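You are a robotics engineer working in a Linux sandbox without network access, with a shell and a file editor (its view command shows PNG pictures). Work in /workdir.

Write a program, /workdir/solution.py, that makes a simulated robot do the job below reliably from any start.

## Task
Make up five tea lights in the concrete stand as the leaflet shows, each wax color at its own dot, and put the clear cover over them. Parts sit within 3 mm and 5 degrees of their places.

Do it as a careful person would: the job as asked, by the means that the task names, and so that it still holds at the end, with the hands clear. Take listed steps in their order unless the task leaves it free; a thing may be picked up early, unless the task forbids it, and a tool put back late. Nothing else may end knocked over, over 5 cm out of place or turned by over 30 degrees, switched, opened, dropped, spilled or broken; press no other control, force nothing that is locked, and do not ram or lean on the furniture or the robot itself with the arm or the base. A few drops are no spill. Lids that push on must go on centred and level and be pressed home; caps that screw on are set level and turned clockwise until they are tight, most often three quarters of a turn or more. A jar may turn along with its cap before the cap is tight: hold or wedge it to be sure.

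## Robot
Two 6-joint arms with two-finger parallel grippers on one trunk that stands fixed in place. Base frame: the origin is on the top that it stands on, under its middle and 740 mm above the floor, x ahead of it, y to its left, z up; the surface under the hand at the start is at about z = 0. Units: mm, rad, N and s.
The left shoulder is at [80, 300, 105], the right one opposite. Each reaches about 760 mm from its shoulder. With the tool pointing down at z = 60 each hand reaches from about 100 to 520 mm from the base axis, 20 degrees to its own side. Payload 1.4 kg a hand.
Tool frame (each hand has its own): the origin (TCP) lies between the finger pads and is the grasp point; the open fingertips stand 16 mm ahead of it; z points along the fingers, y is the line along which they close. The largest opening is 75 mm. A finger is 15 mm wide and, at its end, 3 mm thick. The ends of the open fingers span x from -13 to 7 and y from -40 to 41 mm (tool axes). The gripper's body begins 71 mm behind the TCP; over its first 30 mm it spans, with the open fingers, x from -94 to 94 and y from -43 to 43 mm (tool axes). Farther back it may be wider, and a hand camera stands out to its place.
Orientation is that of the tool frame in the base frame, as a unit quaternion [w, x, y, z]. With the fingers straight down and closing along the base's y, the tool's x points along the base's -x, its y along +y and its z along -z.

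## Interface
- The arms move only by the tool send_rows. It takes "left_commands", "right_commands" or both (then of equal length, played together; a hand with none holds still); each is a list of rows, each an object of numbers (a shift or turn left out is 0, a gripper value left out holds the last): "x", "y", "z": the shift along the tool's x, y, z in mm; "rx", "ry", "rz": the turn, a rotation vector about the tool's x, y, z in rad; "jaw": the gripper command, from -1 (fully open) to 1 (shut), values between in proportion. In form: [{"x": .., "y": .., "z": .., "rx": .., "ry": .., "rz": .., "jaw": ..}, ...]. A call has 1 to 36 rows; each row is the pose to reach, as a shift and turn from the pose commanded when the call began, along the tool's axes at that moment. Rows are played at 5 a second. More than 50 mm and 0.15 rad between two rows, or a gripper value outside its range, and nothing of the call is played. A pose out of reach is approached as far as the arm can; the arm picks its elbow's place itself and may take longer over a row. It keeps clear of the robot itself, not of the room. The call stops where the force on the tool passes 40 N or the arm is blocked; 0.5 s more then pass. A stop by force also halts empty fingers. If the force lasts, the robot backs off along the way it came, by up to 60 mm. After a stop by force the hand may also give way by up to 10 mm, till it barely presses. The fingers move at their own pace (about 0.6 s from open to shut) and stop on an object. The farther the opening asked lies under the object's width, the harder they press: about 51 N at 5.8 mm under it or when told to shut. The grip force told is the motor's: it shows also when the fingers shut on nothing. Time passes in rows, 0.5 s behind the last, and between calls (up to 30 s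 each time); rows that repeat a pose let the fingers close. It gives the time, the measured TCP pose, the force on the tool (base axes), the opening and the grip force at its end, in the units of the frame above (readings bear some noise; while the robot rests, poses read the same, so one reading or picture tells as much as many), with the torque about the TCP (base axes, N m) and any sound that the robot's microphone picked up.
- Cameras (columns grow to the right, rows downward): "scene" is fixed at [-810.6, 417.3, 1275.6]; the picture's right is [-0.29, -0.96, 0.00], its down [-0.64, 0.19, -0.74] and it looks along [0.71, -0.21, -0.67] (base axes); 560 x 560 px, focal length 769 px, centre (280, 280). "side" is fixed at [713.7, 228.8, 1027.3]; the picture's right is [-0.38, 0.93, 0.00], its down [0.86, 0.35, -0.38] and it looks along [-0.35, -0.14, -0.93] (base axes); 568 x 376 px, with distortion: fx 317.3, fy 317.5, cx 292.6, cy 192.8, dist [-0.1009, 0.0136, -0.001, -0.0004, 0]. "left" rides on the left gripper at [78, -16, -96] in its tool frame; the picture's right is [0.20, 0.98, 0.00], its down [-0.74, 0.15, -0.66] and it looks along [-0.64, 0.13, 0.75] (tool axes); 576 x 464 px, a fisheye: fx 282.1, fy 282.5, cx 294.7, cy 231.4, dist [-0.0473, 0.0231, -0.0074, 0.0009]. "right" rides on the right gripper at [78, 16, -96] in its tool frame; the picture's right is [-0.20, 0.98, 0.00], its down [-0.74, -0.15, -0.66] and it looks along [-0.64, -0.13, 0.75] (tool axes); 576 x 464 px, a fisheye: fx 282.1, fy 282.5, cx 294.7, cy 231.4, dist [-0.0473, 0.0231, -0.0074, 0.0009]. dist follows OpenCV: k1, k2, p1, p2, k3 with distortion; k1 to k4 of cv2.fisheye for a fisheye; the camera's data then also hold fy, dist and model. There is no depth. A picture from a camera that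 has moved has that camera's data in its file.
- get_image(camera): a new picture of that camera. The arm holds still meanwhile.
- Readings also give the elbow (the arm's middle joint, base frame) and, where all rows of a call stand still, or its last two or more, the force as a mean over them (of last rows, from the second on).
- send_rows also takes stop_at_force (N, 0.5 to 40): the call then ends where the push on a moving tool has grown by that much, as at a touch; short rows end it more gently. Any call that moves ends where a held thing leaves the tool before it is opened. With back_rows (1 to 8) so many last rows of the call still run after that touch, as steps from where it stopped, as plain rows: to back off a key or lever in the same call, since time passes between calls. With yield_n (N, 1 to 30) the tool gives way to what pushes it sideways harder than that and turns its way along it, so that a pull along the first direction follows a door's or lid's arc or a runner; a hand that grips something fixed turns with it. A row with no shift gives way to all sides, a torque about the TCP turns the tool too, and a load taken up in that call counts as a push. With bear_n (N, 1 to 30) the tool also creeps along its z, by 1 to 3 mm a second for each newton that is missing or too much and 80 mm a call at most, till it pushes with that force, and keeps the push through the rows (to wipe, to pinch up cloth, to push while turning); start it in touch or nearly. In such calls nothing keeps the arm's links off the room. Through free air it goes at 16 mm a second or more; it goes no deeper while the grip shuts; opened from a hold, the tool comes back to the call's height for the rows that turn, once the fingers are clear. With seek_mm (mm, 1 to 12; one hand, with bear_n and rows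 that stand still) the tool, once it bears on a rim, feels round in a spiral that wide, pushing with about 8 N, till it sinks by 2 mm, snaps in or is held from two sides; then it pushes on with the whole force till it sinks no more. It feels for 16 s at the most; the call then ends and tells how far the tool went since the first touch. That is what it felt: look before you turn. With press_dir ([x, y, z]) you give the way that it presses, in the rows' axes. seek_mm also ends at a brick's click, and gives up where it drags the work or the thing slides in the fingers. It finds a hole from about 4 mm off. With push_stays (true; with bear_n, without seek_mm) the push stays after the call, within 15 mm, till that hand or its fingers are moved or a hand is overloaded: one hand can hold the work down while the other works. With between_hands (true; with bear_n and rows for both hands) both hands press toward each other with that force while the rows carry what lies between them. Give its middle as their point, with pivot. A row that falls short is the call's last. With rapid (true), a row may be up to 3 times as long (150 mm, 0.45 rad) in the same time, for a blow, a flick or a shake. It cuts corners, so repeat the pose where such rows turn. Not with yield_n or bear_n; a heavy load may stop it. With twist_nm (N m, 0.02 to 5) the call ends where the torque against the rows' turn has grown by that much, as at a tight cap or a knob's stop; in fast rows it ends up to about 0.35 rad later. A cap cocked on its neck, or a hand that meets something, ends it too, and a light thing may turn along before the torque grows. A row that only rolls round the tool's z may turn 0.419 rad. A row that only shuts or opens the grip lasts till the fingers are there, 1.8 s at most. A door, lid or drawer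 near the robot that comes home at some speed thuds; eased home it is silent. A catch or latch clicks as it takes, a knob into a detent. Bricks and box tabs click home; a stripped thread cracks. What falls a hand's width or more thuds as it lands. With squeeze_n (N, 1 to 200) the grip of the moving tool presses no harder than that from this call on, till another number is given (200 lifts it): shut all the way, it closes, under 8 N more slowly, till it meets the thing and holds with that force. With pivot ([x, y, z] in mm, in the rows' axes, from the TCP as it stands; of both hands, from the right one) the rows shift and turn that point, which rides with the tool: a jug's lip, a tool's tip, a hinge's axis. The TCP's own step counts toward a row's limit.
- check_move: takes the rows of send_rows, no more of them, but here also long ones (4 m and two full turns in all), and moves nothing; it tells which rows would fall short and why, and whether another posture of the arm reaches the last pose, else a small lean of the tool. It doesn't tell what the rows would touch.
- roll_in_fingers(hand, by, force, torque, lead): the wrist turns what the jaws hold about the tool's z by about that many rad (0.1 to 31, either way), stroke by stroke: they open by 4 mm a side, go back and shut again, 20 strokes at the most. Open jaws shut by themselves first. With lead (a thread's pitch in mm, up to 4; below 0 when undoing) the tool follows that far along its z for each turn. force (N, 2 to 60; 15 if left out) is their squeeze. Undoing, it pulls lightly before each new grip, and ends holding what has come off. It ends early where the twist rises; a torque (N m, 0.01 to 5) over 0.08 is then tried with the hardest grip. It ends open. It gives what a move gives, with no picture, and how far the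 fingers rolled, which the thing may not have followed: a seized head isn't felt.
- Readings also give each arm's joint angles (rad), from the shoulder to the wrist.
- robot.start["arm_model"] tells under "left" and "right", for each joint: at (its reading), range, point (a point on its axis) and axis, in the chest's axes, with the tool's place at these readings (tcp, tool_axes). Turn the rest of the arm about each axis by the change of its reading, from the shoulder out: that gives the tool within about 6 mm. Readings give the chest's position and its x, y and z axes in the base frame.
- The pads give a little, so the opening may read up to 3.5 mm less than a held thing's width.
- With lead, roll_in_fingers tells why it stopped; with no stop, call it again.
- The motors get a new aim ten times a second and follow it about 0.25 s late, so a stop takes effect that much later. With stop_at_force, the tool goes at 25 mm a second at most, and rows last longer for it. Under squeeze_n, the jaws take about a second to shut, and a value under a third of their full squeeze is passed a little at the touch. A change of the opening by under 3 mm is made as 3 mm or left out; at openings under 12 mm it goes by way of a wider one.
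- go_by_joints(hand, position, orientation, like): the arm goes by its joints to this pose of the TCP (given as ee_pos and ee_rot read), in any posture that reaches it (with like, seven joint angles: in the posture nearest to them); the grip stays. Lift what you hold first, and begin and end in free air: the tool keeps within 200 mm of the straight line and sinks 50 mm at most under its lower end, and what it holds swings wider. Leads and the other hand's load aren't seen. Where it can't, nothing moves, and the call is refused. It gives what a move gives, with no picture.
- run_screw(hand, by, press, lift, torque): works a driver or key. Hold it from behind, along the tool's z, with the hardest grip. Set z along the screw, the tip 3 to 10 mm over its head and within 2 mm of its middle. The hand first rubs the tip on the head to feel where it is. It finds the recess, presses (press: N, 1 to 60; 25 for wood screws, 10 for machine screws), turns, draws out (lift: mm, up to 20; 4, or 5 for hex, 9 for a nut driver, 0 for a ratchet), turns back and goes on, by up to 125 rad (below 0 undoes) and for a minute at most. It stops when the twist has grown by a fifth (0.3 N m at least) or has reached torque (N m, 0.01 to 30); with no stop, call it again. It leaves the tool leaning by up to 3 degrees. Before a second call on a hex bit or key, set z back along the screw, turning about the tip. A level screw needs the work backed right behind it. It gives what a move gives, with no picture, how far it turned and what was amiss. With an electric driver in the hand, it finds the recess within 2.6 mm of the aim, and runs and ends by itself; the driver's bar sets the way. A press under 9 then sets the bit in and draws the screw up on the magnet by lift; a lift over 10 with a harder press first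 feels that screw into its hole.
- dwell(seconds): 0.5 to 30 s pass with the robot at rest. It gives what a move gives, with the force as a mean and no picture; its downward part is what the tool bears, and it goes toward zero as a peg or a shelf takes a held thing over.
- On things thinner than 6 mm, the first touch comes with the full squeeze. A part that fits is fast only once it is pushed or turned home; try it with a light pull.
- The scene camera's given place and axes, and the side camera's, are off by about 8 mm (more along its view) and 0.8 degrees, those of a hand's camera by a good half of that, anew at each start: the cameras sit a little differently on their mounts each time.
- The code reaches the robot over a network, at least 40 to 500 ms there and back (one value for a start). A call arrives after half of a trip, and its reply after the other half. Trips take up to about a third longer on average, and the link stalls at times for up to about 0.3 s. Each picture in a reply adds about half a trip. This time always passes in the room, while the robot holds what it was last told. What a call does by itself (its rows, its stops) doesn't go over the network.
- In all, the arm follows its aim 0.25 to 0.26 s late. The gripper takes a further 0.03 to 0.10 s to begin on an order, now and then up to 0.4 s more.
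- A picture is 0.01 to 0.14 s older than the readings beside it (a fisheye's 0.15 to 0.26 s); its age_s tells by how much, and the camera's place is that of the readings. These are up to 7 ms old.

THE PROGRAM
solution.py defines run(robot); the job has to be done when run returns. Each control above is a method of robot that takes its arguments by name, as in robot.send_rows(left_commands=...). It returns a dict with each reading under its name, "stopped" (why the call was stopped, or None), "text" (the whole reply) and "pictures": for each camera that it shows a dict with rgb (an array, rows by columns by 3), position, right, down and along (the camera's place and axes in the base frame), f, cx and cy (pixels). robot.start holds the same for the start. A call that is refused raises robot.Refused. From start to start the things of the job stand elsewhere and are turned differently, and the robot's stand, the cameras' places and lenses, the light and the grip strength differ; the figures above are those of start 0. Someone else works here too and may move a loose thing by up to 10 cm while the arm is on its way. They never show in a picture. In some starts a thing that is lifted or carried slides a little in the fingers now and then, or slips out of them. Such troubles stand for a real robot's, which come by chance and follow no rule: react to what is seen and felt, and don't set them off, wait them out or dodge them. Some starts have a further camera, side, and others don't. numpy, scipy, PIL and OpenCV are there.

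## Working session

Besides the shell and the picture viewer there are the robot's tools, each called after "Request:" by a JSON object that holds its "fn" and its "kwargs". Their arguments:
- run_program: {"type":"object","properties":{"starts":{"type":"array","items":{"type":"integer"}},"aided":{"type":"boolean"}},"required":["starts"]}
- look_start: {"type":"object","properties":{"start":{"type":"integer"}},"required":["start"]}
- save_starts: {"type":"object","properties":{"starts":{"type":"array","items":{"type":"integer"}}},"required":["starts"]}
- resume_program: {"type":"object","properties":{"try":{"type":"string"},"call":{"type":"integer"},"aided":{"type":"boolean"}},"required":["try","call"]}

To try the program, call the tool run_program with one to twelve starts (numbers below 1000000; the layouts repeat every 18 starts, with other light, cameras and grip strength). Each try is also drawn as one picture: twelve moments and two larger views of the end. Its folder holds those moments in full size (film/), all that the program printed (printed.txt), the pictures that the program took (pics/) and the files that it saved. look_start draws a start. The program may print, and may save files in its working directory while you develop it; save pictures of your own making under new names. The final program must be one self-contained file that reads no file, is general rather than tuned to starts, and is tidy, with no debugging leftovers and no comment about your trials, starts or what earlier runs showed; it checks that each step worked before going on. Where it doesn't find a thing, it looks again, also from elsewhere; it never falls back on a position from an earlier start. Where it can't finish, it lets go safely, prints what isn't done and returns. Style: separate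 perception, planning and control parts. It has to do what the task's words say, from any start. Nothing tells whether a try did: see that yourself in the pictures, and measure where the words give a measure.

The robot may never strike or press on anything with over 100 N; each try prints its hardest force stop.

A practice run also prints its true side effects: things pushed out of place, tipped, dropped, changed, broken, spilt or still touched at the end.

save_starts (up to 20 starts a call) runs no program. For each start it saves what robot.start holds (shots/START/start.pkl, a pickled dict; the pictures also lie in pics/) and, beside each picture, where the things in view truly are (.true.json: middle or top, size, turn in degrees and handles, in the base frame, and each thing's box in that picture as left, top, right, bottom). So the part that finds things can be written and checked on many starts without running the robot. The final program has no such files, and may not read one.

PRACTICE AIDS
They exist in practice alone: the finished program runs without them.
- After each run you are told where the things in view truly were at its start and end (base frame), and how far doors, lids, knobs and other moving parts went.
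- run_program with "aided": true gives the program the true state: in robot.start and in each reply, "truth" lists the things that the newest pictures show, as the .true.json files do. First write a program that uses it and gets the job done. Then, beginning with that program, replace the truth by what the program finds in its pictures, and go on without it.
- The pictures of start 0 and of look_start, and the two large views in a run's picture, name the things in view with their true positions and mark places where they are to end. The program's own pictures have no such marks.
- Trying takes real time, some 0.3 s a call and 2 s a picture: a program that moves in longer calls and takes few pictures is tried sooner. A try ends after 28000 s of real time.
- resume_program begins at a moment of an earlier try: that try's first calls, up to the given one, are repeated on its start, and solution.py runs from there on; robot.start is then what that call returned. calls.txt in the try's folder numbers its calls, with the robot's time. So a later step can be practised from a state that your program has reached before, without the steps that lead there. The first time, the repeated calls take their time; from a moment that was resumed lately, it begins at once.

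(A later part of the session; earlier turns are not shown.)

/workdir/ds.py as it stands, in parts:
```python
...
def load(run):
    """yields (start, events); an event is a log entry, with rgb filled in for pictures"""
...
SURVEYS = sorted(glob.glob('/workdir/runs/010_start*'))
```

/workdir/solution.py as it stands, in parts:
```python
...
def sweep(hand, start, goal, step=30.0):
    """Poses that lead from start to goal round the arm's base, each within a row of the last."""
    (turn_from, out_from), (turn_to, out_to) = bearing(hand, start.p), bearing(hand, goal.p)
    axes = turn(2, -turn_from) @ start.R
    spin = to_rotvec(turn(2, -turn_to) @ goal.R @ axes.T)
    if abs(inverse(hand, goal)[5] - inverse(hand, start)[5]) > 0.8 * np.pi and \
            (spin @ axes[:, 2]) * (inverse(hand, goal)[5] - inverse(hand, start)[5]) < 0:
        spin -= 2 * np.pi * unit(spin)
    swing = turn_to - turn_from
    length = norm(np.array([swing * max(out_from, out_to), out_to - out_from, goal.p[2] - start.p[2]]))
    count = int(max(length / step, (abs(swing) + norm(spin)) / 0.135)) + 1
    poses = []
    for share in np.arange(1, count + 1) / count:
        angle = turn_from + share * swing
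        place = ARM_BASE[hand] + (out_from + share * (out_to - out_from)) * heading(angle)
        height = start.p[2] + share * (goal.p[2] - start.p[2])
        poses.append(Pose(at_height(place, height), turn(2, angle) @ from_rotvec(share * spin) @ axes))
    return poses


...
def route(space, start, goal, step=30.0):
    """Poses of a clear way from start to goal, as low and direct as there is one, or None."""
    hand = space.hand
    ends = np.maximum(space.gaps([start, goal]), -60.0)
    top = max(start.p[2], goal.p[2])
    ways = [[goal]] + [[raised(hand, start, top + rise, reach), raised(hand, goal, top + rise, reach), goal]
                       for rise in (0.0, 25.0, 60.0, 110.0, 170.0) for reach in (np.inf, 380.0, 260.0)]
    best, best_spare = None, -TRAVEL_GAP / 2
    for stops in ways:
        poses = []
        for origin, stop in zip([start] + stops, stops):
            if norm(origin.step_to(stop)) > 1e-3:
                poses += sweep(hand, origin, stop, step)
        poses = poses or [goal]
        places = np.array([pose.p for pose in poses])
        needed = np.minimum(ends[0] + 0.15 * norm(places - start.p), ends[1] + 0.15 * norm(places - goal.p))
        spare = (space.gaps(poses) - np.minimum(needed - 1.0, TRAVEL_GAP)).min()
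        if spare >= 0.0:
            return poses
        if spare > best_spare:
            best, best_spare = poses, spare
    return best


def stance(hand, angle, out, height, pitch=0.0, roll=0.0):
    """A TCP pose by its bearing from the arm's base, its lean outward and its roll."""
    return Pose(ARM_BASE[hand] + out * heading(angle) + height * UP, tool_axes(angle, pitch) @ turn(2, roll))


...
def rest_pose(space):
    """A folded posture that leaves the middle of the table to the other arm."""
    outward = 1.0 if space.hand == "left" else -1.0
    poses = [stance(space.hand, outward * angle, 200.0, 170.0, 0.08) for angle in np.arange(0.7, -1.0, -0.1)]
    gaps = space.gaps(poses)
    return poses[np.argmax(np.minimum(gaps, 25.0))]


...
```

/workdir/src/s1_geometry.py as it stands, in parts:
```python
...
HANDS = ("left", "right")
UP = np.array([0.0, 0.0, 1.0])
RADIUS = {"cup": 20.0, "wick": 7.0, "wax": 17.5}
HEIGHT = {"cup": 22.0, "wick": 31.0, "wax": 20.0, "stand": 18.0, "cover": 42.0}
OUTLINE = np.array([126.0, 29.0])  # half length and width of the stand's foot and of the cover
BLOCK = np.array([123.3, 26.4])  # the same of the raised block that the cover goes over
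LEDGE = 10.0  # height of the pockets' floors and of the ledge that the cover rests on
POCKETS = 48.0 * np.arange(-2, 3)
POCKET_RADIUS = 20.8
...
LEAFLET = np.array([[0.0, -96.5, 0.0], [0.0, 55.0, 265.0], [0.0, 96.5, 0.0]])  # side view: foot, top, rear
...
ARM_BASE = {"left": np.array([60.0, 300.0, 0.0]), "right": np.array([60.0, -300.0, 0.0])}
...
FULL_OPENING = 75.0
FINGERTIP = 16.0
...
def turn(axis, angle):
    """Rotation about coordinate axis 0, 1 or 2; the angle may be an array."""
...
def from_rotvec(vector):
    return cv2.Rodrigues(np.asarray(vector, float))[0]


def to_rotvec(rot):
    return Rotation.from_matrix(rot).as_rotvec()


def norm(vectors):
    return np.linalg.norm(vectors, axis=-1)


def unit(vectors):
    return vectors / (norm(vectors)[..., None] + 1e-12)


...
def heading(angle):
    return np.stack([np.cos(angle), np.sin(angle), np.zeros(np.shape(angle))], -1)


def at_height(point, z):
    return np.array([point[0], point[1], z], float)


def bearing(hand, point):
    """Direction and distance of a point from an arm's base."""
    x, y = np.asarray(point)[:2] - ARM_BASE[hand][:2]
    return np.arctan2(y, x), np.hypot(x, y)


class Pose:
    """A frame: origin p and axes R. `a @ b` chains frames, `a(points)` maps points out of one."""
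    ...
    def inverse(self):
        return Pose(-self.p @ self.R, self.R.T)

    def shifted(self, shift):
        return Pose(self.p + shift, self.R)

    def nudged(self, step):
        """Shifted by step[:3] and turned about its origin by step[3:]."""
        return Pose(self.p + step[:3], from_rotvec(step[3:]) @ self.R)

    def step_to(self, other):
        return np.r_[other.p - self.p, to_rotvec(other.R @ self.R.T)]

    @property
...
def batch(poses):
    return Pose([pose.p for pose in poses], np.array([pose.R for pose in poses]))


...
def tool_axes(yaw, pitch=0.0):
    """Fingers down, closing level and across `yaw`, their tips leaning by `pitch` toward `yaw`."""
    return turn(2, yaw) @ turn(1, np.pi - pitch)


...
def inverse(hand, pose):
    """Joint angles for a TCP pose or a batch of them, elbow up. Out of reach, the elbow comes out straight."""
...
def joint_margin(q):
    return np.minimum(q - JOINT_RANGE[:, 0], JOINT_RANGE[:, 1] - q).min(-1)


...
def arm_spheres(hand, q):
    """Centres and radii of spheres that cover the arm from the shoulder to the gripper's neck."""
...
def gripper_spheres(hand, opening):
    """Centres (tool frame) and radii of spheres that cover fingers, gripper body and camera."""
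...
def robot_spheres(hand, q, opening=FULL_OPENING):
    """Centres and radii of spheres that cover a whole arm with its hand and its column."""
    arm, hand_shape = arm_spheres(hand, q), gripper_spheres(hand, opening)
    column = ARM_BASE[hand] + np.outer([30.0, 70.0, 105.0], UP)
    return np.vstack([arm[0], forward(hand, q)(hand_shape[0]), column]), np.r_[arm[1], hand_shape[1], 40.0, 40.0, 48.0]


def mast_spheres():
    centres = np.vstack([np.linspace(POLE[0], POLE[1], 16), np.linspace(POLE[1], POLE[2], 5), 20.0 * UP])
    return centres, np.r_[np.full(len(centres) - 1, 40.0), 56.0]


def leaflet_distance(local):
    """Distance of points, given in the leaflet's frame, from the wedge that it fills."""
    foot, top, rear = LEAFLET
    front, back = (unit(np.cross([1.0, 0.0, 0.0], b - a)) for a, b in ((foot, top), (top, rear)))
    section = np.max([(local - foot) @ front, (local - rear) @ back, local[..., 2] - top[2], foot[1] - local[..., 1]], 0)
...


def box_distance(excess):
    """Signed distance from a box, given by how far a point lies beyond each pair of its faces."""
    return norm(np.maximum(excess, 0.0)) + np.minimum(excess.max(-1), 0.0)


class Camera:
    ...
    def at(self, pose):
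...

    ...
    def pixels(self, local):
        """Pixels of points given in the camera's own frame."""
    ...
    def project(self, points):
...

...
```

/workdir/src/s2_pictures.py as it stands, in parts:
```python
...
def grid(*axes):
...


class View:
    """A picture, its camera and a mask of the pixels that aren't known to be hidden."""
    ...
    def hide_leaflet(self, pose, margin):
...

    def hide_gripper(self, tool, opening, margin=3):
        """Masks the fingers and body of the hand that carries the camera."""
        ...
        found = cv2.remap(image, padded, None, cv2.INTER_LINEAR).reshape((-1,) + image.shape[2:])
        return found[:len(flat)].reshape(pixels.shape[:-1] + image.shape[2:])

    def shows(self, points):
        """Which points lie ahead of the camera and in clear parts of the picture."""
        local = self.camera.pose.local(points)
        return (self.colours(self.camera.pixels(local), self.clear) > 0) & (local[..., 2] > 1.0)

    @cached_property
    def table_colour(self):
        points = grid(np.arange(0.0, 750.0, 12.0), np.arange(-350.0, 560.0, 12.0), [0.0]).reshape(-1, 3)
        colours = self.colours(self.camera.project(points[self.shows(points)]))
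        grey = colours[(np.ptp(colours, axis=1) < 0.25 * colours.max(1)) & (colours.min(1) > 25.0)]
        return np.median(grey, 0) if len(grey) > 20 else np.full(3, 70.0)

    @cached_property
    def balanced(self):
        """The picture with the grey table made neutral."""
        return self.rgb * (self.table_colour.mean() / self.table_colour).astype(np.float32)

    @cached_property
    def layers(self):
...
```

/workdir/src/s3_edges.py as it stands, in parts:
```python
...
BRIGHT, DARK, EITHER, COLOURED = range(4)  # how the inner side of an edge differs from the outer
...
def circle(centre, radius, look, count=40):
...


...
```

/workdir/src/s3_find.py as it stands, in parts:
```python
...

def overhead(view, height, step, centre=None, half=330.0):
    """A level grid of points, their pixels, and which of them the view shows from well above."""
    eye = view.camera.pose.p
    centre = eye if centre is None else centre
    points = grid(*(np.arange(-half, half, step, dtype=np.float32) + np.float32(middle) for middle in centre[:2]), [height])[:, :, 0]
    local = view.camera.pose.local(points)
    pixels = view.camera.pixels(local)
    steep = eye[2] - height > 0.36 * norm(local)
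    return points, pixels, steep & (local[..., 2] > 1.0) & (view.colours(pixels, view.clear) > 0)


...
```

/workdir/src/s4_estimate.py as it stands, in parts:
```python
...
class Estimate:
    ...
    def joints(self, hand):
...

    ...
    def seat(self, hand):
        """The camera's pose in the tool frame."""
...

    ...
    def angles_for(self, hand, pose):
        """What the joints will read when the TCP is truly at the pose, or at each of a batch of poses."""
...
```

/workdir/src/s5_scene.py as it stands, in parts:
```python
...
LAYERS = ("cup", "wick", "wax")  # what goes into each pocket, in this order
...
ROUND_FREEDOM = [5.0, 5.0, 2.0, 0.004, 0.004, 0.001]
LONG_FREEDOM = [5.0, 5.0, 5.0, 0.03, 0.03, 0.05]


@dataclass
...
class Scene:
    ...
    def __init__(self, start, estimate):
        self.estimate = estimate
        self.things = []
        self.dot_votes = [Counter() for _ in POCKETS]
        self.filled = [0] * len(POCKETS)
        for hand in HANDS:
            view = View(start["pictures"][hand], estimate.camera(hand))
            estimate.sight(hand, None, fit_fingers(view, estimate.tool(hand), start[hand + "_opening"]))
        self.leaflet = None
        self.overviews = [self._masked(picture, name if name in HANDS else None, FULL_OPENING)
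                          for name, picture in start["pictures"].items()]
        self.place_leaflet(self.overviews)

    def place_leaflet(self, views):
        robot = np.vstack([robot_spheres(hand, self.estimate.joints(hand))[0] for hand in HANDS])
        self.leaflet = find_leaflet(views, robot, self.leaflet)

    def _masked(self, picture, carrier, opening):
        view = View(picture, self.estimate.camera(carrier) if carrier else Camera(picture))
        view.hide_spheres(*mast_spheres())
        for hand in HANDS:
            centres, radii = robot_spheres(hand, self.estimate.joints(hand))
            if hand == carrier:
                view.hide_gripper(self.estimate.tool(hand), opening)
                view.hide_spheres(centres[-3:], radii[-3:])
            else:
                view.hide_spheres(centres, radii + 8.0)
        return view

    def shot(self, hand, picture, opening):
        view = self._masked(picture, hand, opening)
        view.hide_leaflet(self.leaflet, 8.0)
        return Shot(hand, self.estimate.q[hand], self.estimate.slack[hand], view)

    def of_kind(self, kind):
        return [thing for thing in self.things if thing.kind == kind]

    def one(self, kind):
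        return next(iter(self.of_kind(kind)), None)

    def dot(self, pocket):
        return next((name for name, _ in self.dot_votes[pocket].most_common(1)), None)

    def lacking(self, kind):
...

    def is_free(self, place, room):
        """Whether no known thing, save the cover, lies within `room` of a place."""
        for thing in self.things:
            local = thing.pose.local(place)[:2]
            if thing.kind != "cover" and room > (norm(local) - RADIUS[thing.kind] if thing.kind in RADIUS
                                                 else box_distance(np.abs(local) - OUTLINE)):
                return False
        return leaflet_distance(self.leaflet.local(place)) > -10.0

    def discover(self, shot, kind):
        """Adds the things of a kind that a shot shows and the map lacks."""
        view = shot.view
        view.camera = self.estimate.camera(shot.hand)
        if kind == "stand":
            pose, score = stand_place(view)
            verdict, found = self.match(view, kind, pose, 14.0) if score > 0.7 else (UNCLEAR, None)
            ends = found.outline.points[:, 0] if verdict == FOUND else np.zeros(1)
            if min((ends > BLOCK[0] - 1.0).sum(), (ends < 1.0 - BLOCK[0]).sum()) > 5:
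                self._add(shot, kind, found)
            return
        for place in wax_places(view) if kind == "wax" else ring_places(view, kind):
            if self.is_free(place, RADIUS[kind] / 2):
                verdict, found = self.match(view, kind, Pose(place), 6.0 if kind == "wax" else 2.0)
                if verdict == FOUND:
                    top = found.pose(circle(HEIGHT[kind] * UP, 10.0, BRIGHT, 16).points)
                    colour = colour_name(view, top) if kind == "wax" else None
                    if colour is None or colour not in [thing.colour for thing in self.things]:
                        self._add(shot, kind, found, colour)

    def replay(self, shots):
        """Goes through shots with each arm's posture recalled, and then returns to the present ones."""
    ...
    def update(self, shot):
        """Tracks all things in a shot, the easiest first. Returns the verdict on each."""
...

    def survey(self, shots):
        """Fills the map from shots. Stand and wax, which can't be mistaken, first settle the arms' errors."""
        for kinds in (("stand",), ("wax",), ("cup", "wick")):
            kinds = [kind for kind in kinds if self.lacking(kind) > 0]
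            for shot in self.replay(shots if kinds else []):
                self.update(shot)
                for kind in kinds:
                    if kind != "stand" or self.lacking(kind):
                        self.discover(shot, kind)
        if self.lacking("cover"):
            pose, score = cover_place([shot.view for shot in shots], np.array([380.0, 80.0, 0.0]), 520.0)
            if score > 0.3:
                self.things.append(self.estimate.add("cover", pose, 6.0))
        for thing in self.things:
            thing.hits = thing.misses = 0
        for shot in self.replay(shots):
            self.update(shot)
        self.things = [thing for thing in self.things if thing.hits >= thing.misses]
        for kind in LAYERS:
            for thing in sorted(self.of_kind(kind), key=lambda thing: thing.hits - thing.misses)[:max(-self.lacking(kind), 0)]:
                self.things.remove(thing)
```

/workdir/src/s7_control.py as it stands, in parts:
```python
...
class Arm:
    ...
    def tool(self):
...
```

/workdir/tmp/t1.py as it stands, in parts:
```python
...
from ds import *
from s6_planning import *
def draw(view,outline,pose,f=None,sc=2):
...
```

```bash
cd /workdir
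python - <<'E'
t=open('src/s5_scene.py').read()
t=t.replace('''            if min((ends > BLOCK[0] - 1.0).sum(), (ends < 1.0 - BLOCK[0]).sum()) > 5:
''','''            if (np.abs(ends) > BLOCK[0] - 1.0).sum() > 9 and found.support > 0.85:
''')
t=t.replace('''LONG_FREEDOM = [5.0, 5.0, 5.0, 0.03, 0.03, 0.05]
''','''LONG_FREEDOM = [5.0, 5.0, 5.0, 0.03, 0.03, 0.05]
CELLS = grid(np.arange(-100.0, 860.0, 25.0), np.arange(-700.0, 760.0, 25.0), [0.0])[:, :, 0]
''')
t=t.replace('''        self.place_leaflet(self.overviews)
''','''        self.place_leaflet(self.overviews)
        self.looks, self.grey_looks = np.zeros(CELLS.shape[:2]), np.zeros(CELLS.shape[:2])
        self.table = self._table_cells(self.overviews[list(start["pictures"]).index("scene")])

    def _table_cells(self, view):
        """The cells in reach that an overview doesn't show to be off the table."""
        view.hide_leaflet(self.leaflet, 10.0)
        maybe = (~view.shows(CELLS) | is_grey(view, CELLS, 0.3)).astype(np.uint8)
        in_reach = np.min([norm(CELLS - ARM_BASE[hand]) for hand in HANDS], 0) < 800.0
        beside = self.leaflet.local(CELLS)
        return (cv2.dilate(maybe, np.ones((3, 3))) > 0) & in_reach & (leaflet_distance(beside) > 0.0) & (beside[..., 1] < 130.0)

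    def bare_places(self):
        """Places with bare table all round."""
        bare = cv2.erode((self.grey_looks > 0.6 * self.looks).astype(np.uint8), np.ones((3, 3))) > 0
        return [place for place in CELLS[bare] if all(bearing(hand, place)[1] > 170.0 for hand in HANDS)]

    def solids(self, without=None):
        """Upright cylinders (x, y, top, radius) and boxes (pose, top), save a thing or a pocket's content."""
        things = [thing for thing in self.things if thing is not without]
        cylinders = [(*thing.place[:2], HEIGHT[thing.kind], 2.5 if thing.kind == "wick" else RADIUS[thing.kind] + 0.5)
                     for thing in things if thing.kind in RADIUS]
        for pocket, level in enumerate(self.filled):
            if level and pocket != without and self.one("stand"):
                cylinders.append((*self.pocket(pocket)[:2], SEAT_HEIGHT["cup"] + HEIGHT["cup"], RADIUS["cup"] + 0.8))
                cylinders += [(*self.pocket(pocket)[:2], SEAT_HEIGHT["wick"] + HEIGHT["wick"], 3.0)] * (level > 1)
        boxes = [(thing.pose, HEIGHT[thing.kind]) for thing in things if thing.kind not in RADIUS]
        return np.reshape(cylinders, (-1, 4)), boxes

    def pocket(self, pocket):
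        return self.one("stand").pose([POCKETS[pocket], 0.0, 0.0])
''')
t=t.replace('''        for shot in self.replay(shots):
            self.update(shot)
        self.things =''','''        for shot in self.replay(shots):
            self.update(shot)
            shown = shows_well(shot.view, shot.view.camera, CELLS)
            self.looks += shown
            self.grey_looks += shown & is_grey(shot.view, CELLS, 0.55)
        self.things =''')
open('src/s5_scene.py','w').write(t)
t=open('src/s3_find.py').read()
t=t.replace('''def overhead(''','''def is_grey(view, points, darkest):
    """Which points look like the table."""
    colours = view.colours(view.camera.project(points), view.balanced) / view.table_colour.mean()
    return (np.ptp(colours, axis=-1) < 0.25 * colours.max(-1)) & (colours.min(-1) > darkest) & (colours.max(-1) < 1.7)


def shows_well(view, camera, points):
    """Where small things would be found, by a camera that has the view's clear parts."""
    local = camera.pose.local(points)
    near = (norm(local) < 370.0) & (camera.pose.p[2] > 0.48 * norm(local)) & (local[..., 2] > 0.0)
    return near & (view.colours(camera.pixels(local), view.well_clear) > 0)


def overhead(''')
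open('src/s3_find.py','w').write(t)
t=open('src/s2_pictures.py').read()
t=t.replace('''    @cached_property
    def table_colour''','''    @cached_property
    def well_clear(self):
        return cv2.erode(self.clear, np.ones((35, 35), np.uint8))

    @cached_property
    def table_colour''')
open('src/s2_pictures.py','w').write(t)
t=open('src/s1_geometry.py').read()
t=t.replace('''POCKETS = 48.0''','''SEAT_HEIGHT = {"cup": LEDGE, "wick": 12.0, "wax": 13.0, "cover": LEDGE}  # where each part's foot comes to rest
POCKETS = 48.0''')
t=t.replace('''        """Shifted by step[:3] and turned about its origin by step[3:]."""
        return Pose(self.p + step[:3], from_rotvec(step[3:]) @ self.R)
''','''        """Shifted by step[:3] and turned about its origin by step[3:]."""
        return Pose(self.p + step[:3], from_rotvec(step[3:]) @ self.R)

    def __getitem__(self, index):
        return Pose(self.p[index], self.R[index])
''')
open('src/s1_geometry.py','w').write(t)
E
cat > src/s6_planning.py <<'E'
from s5_scene import *  # dev
# ======================================================================================
# Planning, part 1: clearances, routes and viewpoints
# ======================================================================================

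TRAVEL_GAP = 12.0
UNREACHABLE = -1000.0


def other(hand):
    return HANDS[1 - HANDS.index(hand)]


def sphere_gaps(centres, radii, others, other_radii):
    """The least gap between each batch entry's spheres and some other spheres."""
    squares = (centres**2).sum(-1)[..., None] + (others**2).sum(-1) - 2.0 * centres @ others.T
    return ((np.sqrt(np.maximum(squares, 0.0)) - other_radii).min(-1) - radii).min(-1)


class Space:
    """What one arm has to keep clear of, with the opening and the load (spheres) that it has."""

    def __init__(self, scene, hand, opening, load=None, without=None, alone=False):
        self.scene, self.hand = scene, hand
        self.cylinders, self.boxes = scene.solids(without)
        self.other_arm = robot_spheres(other(hand), scene.estimate.joints(other(hand)))
        if alone:
            self.other_arm = tuple(part[-3:] for part in self.other_arm)
        self.centres, self.radii = gripper_spheres(hand, opening)
        if load is not None:
            self.centres, self.radii = np.vstack([self.centres, load[0]]), np.r_[self.radii, load[1]]

    def angles(self, poses):
        return self.scene.estimate.angles_for(self.hand, poses)

    def gaps(self, poses):
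        """The least room left at each of a batch of TCP poses."""
        q = self.angles(poses)
        gaps, reached = np.full(len(q), UNREACHABLE), joint_margin(q) > 0.0
        if reached.any():
            gaps[reached] = self._gaps(poses[reached], q[reached])
        return gaps

    def _gaps(self, poses, q):
        arm, arm_radii = arm_spheres(self.hand, q)
        gripper = self.centres @ poses.R.transpose(0, 2, 1) + poses.p[:, None]
        centres, radii = np.concatenate([arm, gripper], 1), np.r_[arm_radii, self.radii]
        beside = self.scene.leaflet.local(centres)
        wall = LEAFLET[2, 1] + 25.0 - beside[..., 1] - 0.08 * np.abs(beside[..., 0])
        gaps = [centres[..., 2], leaflet_distance(beside) - 8.0, wall]
        for x, y, top, radius in self.cylinders:
            gaps.append(box_distance(np.stack([norm(centres[..., :2] - [x, y]) - radius, centres[..., 2] - top], -1)))
        for pose, top in self.boxes:
            gaps.append(box_distance(np.abs(pose.local(centres)) - [*OUTLINE, top]))
        column = ARM_BASE[self.hand] + np.outer([30.0, 70.0, 105.0], UP)
        own = norm(gripper[:, :, None] - arm[:, None, :8]) - arm_radii[:8] - self.radii[:, None]
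        return np.min([(np.min(gaps, 0) - radii).min(1), sphere_gaps(centres, radii, *mast_spheres()),
                       sphere_gaps(centres, radii, *self.other_arm) - 20.0, own.min((1, 2)),
                       sphere_gaps(gripper, self.radii, column, np.array([42.0, 42.0, 52.0]))], 0)


def sweep(hand, start, goal, step):
    """Poses that lead from start to goal round the arm's base, each within a row of the last."""
    (turn_from, out_from), (turn_to, out_to) = bearing(hand, start.p), bearing(hand, goal.p)
    axes = turn(2, -turn_from) @ start.R
    spin = to_rotvec(turn(2, -turn_to) @ goal.R @ axes.T)
    roll = inverse(hand, goal)[5] - inverse(hand, start)[5]
    if abs(roll) > 0.8 * np.pi and (spin @ axes[:, 2]) * roll < 0:
        spin -= 2 * np.pi * unit(spin)
    swing = turn_to - turn_from
    length = norm(np.array([swing * max(out_from, out_to), out_to - out_from, goal.p[2] - start.p[2]]))
    count = int(max(length / step, (abs(swing) + norm(spin)) / 0.135)) + 1
    poses = []
    for share in np.arange(1, count + 1) / count:
        angle = turn_from + share * swing
        place = ARM_BASE[hand] + (out_from + share * (out_to - out_from)) * heading(angle)
        height = start.p[2] + share * (goal.p[2] - start.p[2])
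        poses.append(Pose(at_height(place, height), turn(2, angle) @ from_rotvec(share * spin) @ axes))
    return poses


def leant(space, pose):
    """The pose, leant outward as far as the joints need."""
    if joint_margin(space.angles(pose)) > 0.0:
        return pose
    across = heading(bearing(space.hand, pose.p)[0] - np.pi / 2)
    poses = batch([Pose(pose.p, from_rotvec(lean * across) @ pose.R) for lean in np.arange(0.0, 0.8, 0.02)])
    return poses[np.argmax(joint_margin(space.angles(poses)) > 0.005)]


def route(space, start, goal, step=30.0):
    """Poses of a clear way from start to goal, as low and direct as there is one, or None."""
    hand = space.hand

    def stop_over(pose, height, reach):
        angle, out = bearing(hand, pose.p)
        return leant(space, Pose(at_height(ARM_BASE[hand] + min(out, reach) * heading(angle), height), pose.R))

    ends = np.maximum(space.gaps(batch([start, goal])), -60.0)
    top = max(start.p[2], goal.p[2])
    best, best_spare = None, -TRAVEL_GAP / 2
    for rise, reach in [(None, None), *itertools.product((0.0, 20.0, 50.0, 100.0, 170.0), (np.inf, 500.0, 380.0, 260.0))]:
        stops = [] if rise is None else [stop_over(pose, top + rise, reach) for pose in (start, goal)]
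        poses = [leant(space, pose) for origin, stop in itertools.pairwise([start, *stops, goal])
                 if norm(origin.step_to(stop)) > 1e-3 for pose in sweep(hand, origin, stop, step)] or [goal]
        way = batch(poses)
        needed = np.minimum(ends[0] + 0.15 * norm(way.p - start.p), ends[1] + 0.15 * norm(way.p - goal.p))
        spare = (space.gaps(way) - np.minimum(needed - 1.0, TRAVEL_GAP)).min()
        if spare >= 0.0:
            return poses
        if spare > best_spare:
            best, best_spare = poses, spare
    return best


def stance(hand, angle, out, height, pitch=0.0, roll=0.0):
    """A TCP pose by its bearing from the arm's base, its lean outward and its roll."""
    return Pose(ARM_BASE[hand] + out * heading(angle) + height * UP, tool_axes(angle, pitch) @ turn(2, roll))


def rest_pose(space):
    """A folded posture that leaves the middle of the table to the other arm."""
    outward = 1.0 if space.hand == "left" else -1.0
    poses = batch([stance(space.hand, outward * angle, 200.0, 170.0, 0.12) for angle in np.arange(0.7, -1.0, -0.1)])
    return poses[np.argmax(np.minimum(space.gaps(poses), 25.0))]


def viewpoints(scene, hands, interest, count):
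    """For each hand, poses that show most of the cells of interest, above all those seldom seen."""
    rings = [(170.0, 110.0, -0.25), (230.0, 115.0, -0.12), (340.0, 125.0, 0.1), (430.0, 140.0, 0.27),
             (520.0, 140.0, 0.5), (600.0, 130.0, 0.72)]
    cells, worth = CELLS[interest > 0], interest[interest > 0]
    choices, shown = [], []
    for hand in hands:
        space, camera = Space(scene, hand, FULL_OPENING, alone=True), scene.estimate.camera(hand)
        poses = batch([leant(space, stance(hand, angle, *ring, roll))
                       for ring in rings for angle in np.arange(-2.1, 2.11, 0.21) for roll in (-1.2, -0.5, 0.0, 0.5, 1.2)])
        for index in np.flatnonzero(space.gaps(poses) > 25.0):
            eye = poses[index] @ scene.estimate.seat(hand)
            halfway = scene.leaflet.local((cells + eye.p) / 2)
            choices.append((hand, poses[index]))
            shown.append(shows_well(scene.own_view[hand], camera.at(eye), cells) & (leaflet_distance(halfway) > 0.0))
    chosen = {hand: [] for hand in hands}
    shown = np.array(shown, float)
    for _ in range(count if choices else 0):
        best = np.argmax(shown @ worth)
        if shown[best] @ worth > 0.0:
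            chosen[choices[best][0]].append(choices[best][1])
            worth = worth * (1.0 - 0.65 * shown[best])
            shown[best] = 0.0
    return {hand: sorted(poses, key=lambda pose: bearing(hand, pose.p)[0]) for hand, poses in chosen.items()}
E
cat > src/s6_transfers.py <<'E'
from s6_planning import *  # dev
# ======================================================================================
# Planning, part 2: how to take hold of a part and where to put it
# ======================================================================================

OPEN_FOR = {"cup": 54.0, "wick": 20.0, "wax": 50.0, "cover": FULL_OPENING}
RELEASE_TO = {"cup": 47.0, "wick": 13.0, "wax": 43.0, "cover": 72.0}
BITE = {"cup": 11.0, "wick": 7.0, "wax": 7.0, "cover": 20.0}  # how far below a part's top the fingertips go
DEEP_BITE = {"cup": 13.0, "wick": 14.0, "wax": 12.0, "cover": 20.0}  # the same, where it goes down on the table
RELEASE_HEIGHT = {"cup": 12.5, "wick": 12.8, "wax": 22.5, "cover": LEDGE}  # of a part's foot, in the stand
AIM_HEIGHT = {"cup": 22.0, "wick": 24.0, "wax": 47.0, "cover": 24.0}  # where it is lined up
CARRY_HEIGHT = {"cup": 42.0, "wick": 42.0, "wax": 54.0, "cover": 54.0}  # where it comes in over the stand
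YAWS = np.radians(np.arange(0.0, 360.0, 12.0))
PITCHES = np.radians(np.arange(-15.0, 50.0, 3.0))
NO_WAY = 1000.0


@dataclass
class Transfer:
    """One hand takes a part at `hold` (the TCP's pose from the part's foot) and puts it down turned to `yaw`."""
    hand: str
    hold: Pose
    yaw: float
    cost: float
    spot: np.ndarray = None  # a place on the table, if the part can't go straight into the stand


def holds(kind, yaws, pitches, bite, along=0.0):
    """TCP poses relative to a part's foot, for each pitch and yaw."""
    pitch, yaw = grid(pitches, yaws).reshape(-1, 2).T
    axes = tool_axes(yaw, pitch)
    tips = np.stack([-2.0 + 4.0 * np.clip(pitch / 0.5, -1.0, 1.0), 0.0 * pitch, FINGERTIP - 0.4 + 0.0 * pitch], -1)
    return Pose((HEIGHT[kind] - bite) * UP + along * heading(yaw) - (axes @ tips[..., None])[..., 0], axes)


def backed_off(poses, distance):
    """Poses drawn back, halfway between along the fingers and straight up."""
    return poses.shifted(distance * unit(UP - poses.R[..., 2]))


def load_spheres(kind, pose):
    """Spheres that cover a part with its foot at `pose` in the tool frame."""
    if kind == "cover":
        centres, radius = grid(np.linspace(-110.0, 110.0, 10), [-13.0, 13.0], [18.0, 26.0]).reshape(-1, 3), 20.0
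    elif kind == "wick":
        centres, radius = np.vstack([circle(3.0 * UP, 4.0, BRIGHT, 4).points, 12.0 * UP]), 4.0
    else:
        centres, radius = circle(HEIGHT[kind] / 2 * UP, RADIUS[kind] - 10.0, BRIGHT, 6).points, 12.0
    return pose(centres), np.full(len(centres), radius)


def pose_costs(space, stages, least_gap=1.5):
    """How awkward a move through the stages is, for each entry of the batches."""
    gaps = np.min([space.gaps(poses) for poses in stages], 0)
    q = np.array([space.angles(poses) for poses in stages])
    strain = np.maximum(0.1 - joint_margin(q), 0.0).max(0) * 8.0 + np.maximum(0.7 - q[..., 2], 0.0).max(0) * 3.0
    return np.where(gaps > least_gap, 0.3 * np.maximum(7.0 - gaps, 0.0) + strain + 0.1 * np.abs(q[0, :, 5]), NO_WAY)


def table_costs(scene, hand, kind, place, hold, thing):
    """Costs of taking a round part from a place on the table, or of putting it there."""
    space = Space(scene, hand, OPEN_FOR[kind], without=thing, alone=True)
    return pose_costs(space, [backed_off(hold.shifted(place), distance) for distance in (0.0, 15.0, 32.0)])


def pocket_costs(scene, hand, kind, pocket, hold):
    space = Space(scene, hand, RELEASE_TO[kind], without=pocket, alone=True)
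    heights = (RELEASE_HEIGHT[kind], AIM_HEIGHT[kind], max(AIM_HEIGHT[kind], 36.0))
    return pose_costs(space, [hold.shifted(scene.pocket(pocket) + height * UP) for height in heights])


def join(hand, hold, take, put, pitch_cost, spot=None):
    """The cheapest transfer, given the costs of taking and of putting by pitch and yaw."""
    take, put = take.reshape(len(PITCHES), -1), put.reshape(len(PITCHES), -1)
    costs = take.min(1) + put.min(1) + pitch_cost * np.abs(PITCHES + 0.05)
    best = costs.argmin()
    return Transfer(hand, hold[best * len(YAWS) + take[best].argmin()], YAWS[put[best].argmin()], costs[best], spot)


def cheapest(transfers):
    return min(transfers, key=lambda transfer: transfer.cost)


def plan_transfer(scene, thing, pocket, hands=HANDS):
    """The best way to bring a round part to a pocket: straight, or first to a spot on the table."""
    kind = thing.kind
    hold, deep = holds(kind, YAWS, PITCHES, BITE[kind]), holds(kind, YAWS, PITCHES, DEEP_BITE[kind])
    puts = {hand: pocket_costs(scene, hand, kind, pocket, hold) for hand in HANDS}

    def straight_from(place, hands):
        return cheapest([join(hand, hold, table_costs(scene, hand, kind, place, hold, thing), puts[hand], 8.0) for hand in hands])

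    best = straight_from(thing.place, hands)
    if best.cost < 5.0:
        return best
    takes = {hand: table_costs(scene, hand, kind, thing.place, deep, thing) for hand in hands}
    takers = [hand for hand in hands if takes[hand].min() < NO_WAY]
    putter = min(HANDS, key=lambda hand: join(hand, hold, 0.0 * puts[hand], puts[hand], 8.0).cost)
    for hand in takers:
        for spot in free_spots(scene, thing, {hand, putter})[:4]:
            first = join(hand, deep, takes[hand], table_costs(scene, hand, kind, spot, deep, thing), 1.0, spot)
            first.cost += 2.5 + straight_from(spot, [putter]).cost
            best = cheapest([best, first])
    return best if best.cost < NO_WAY else None


def free_spots(scene, thing, hands):
    """Free places on the table in easy reach of the hands, the best first."""
    spots = np.reshape([place for place in scene.bare_places() if norm(place - thing.place) > 40.0], (-1, 3))
    room = np.array([scene.room(spot, thing) for spot in spots])
    stretch = np.max([np.abs(norm(spots - ARM_BASE[hand]) - 330.0) for hand in hands], 0)
    costs = np.maximum(75.0 - room, 0.0) * 4.0 + np.maximum(stretch - 70.0, 0.0) * 2.0 + 0.2 * norm(spots - thing.place)
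    return [spots[index] for index in np.argsort(costs) if room[index] > RADIUS[thing.kind] + 15.0]
E
python - <<'E'
t=open('/workdir/src/s5_scene.py').read()
a=t.index("    def is_free(self"); b=t.index("    def discover(")
t=t[:a]+'''    def room(self, place, without=None):
        """Distance of a place from the nearest known thing."""
        distances = [leaflet_distance(self.leaflet.local(place)) + 10.0, norm(place[:2]) - 45.0]
        for thing in self.things:
            local = thing.pose.local(place)[:2]
            if thing is not without:
                distances.append(norm(local) - RADIUS[thing.kind] if thing.kind in RADIUS else box_distance(np.abs(local) - OUTLINE))
        return min(distances)

'''+t[b:]
t=t.replace("            if self.is_free(place, RADIUS[kind] / 2):","            if self.room(place, self.one(\"cover\")) > RADIUS[kind] / 2:")
t=t.replace('''        self.leaflet = None
        self.overviews = [self._masked(picture, name if name in HANDS else None, FULL_OPENING)
                          for name, picture in start["pictures"].items()]
        self.place_leaflet(self.overviews)
''','''            view = View(start["pictures"][hand], estimate.camera(hand))
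            view.hide_gripper(estimate.tool(hand), FULL_OPENING)
            self.own_view[hand] = view
        overviews = {name: self._masked(picture, name if name in HANDS else None, FULL_OPENING)
                     for name, picture in start["pictures"].items()}
        self.leaflet = None
        self.place_leaflet(list(overviews.values()))
''').replace('self.overviews[list(start["pictures"]).index("scene")]','overviews["scene"]').replace('''        self.filled = [0] * len(POCKETS)
''','''        self.filled = [0] * len(POCKETS)
        self.own_view = {}
''')
open('/workdir/src/s5_scene.py','w').write(t)
E
sed -i 's/from s6_planning import/from s6_transfers import/' src/s7_control.py tmp/t1.py
cat > tmp/t11.py <<'E'
from t10 import *
for run in SURVEYS:
    s,log,est,sc,shots=replay(run); t=time.time(); vp=viewpoints(sc,HANDS,sc.table*1.,24); t1=time.time()-t; sc.survey(shots)
    print(run[-8:],{h:len(v) for h,v in vp.items()},round(t1,1),len(sc.bare_places()),end=' ')
    if not sc.one('stand'): print('no stand'); continue
    t=time.time()
    for lev,kind in enumerate(LAYERS):
        for k,th in enumerate(sc.of_kind(kind)):
            pk=[sc.dot(i) for i in range(5)].index(th.colour) if kind=='wax' else k
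            p=plan_transfer(sc,th,pk); print(f'{kind[:2]}:'+(f'{p.hand[0]}{np.degrees(np.arccos(-p.hold.R[2,2])):.0f}/{p.cost:.1f}{"R" if p.spot is not None else ""}' if p else 'NONE'),end=' ')
            sc.things.remove(th); sc.filled[pk]=lev+1
    print(round(time.time()-t))
E
cd tmp && python t11.py
```

```text
0_start0 {'left': 15, 'right': 9} 0.7 325 cu:l3/0.8 cu:l3/1.4 cu:l36/4.0R cu:r45/5.0R wi:l3/0.1 wi:l3/0.2 wi:l24/3.9 wi:r6/1.1 wi:r39/5.9 wa:l24/4.1 wa:l3/0.2 wa:r3/0.1 wa:l9/1.4 wa:l3/0.2 9
_start11 {'left': 16, 'right': 8} 0.7 322 cu:r21/4.5 cu:r3/0.9 cu:l45/4.2R wi:r9/1.7 wi:r3/0.2 wi:r3/0.1 wi:l45/3.5R wa:l12/2.4 wa:r3/0.2 wa:r3/0.1 wa:r9/1.6 wa:l30/4.6 8
_start16 {'left': 13, 'right': 11} 1.1 654 cu:l3/1.3 cu:l3/0.8 cu:l3/0.8 cu:l3/0.7 cu:l3/0.7 wi:l6/1.2 wi:r3/0.2 wi:r3/0.3 wi:r3/0.8 wi:l3/0.0 wa:r3/0.1 wa:r3/0.9 wa:r3/0.0 wa:r3/0.0 wa:r3/0.4 7
_start17 {'left': 19, 'right': 5} 0.7 399 cu:l3/0.7 cu:l3/0.8 cu:l33/3.8R cu:l42/4.0R cu:l42/3.9R wi:l3/0.0 wi:l3/0.0 wi:l3/0.2 wi:l3/1.3 wa:l3/0.0 wa:l3/0.0 wa:l3/0.1 wa:l3/0.1 wa:l3/0.0 9
_start22 {'left': 17, 'right': 7} 0.8 500 cu:l3/0.8 cu:l3/0.7 cu:l36/3.9R cu:l39/3.9R cu:NONE wi:l3/0.0 wi:l3/0.0 wi:l3/0.1 wi:l3/0.2 wi:l27/4.2 wa:l3/0.1 wa:l3/0.0 wa:l3/0.1 wa:l12/1.7 wa:l3/1.8 8
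0_start3 {'left': 12, 'right': 12} 0.9 744 cu:l3/0.7 cu:l3/0.7 cu:l3/0.7 cu:l3/1.0 cu:l3/0.8 wi:l3/0.0 wi:l3/0.1 wi:l3/0.0 wi:l3/0.1 wi:l3/0.1 wa:l24/4.0 wa:l3/0.0 wa:l3/0.0 wa:l3/0.4 wa:r0/2.6R 8
_start31 {'left': 10, 'right': 14} 1.0 714 cu:l3/0.7 cu:l3/0.7 cu:l3/0.7 cu:l3/0.9 wi:l3/0.0 wi:l3/0.0 wi:l3/0.1 wi:l3/0.0 wi:l3/0.0 wa:l3/0.1 wa:l3/0.1 wa:r3/2.7R wa:r3/2.6R wa:l3/0.7 11
0_start5 {'left': 16, 'right': 8} 0.8 360 cu:l3/0.6 cu:l3/0.7 cu:l3/0.8 cu:l3/0.8 cu:l27/3.7R wi:l3/0.0 wi:l3/0.1 wi:l3/0.0 wi:l3/0.1 wi:l3/0.0 wa:l3/0.1 wa:l3/0.1 wa:l3/0.1 wa:l3/0.1 wa:l3/0.0 8
```

```bash
cd /workdir; ls; wc -l src/*.py; cat build.py
```

```text
ba0.py
ba1.py
base.py
boxpose.py
build.py
calib0.py
crop.py
ds.py
exp
fake.py
fingerfit.py
kin0.py
lay.py
layouts.pkl
leaf0.py
mont.py
pics
plotlay.py
rect.py
runs
shots
solution.py
src
start0
tmp
  309 src/s1_geometry.py
  143 src/s2_pictures.py
  188 src/s3_edges.py
  134 src/s3_find.py
  164 src/s4_estimate.py
  250 src/s5_scene.py
  151 src/s6_planning.py
  113 src/s6_transfers.py
   92 src/s7_control.py
 1544 total
"""build.py [extra files] : concatenates src modules (and experiment files) into solution.py"""
import sys, glob, re
args = sys.argv[1:]
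out = 'solution.py'
if args and args[0] == '-o': out = args[1]; args = args[2:]
if args and args[0] == '--only': files = args[1:]
else: files = sorted(glob.glob('src/s*.py')) + args
parts = []
for f in files:
    text = ''.join(l for l in open(f) if not l.rstrip().endswith('# dev'))
    parts.append(text.strip('\n') + '\n')
open(out, 'w').write('\n\n'.join(parts))
print(out, sum(p.count('\n') for p in parts), 'lines')
```

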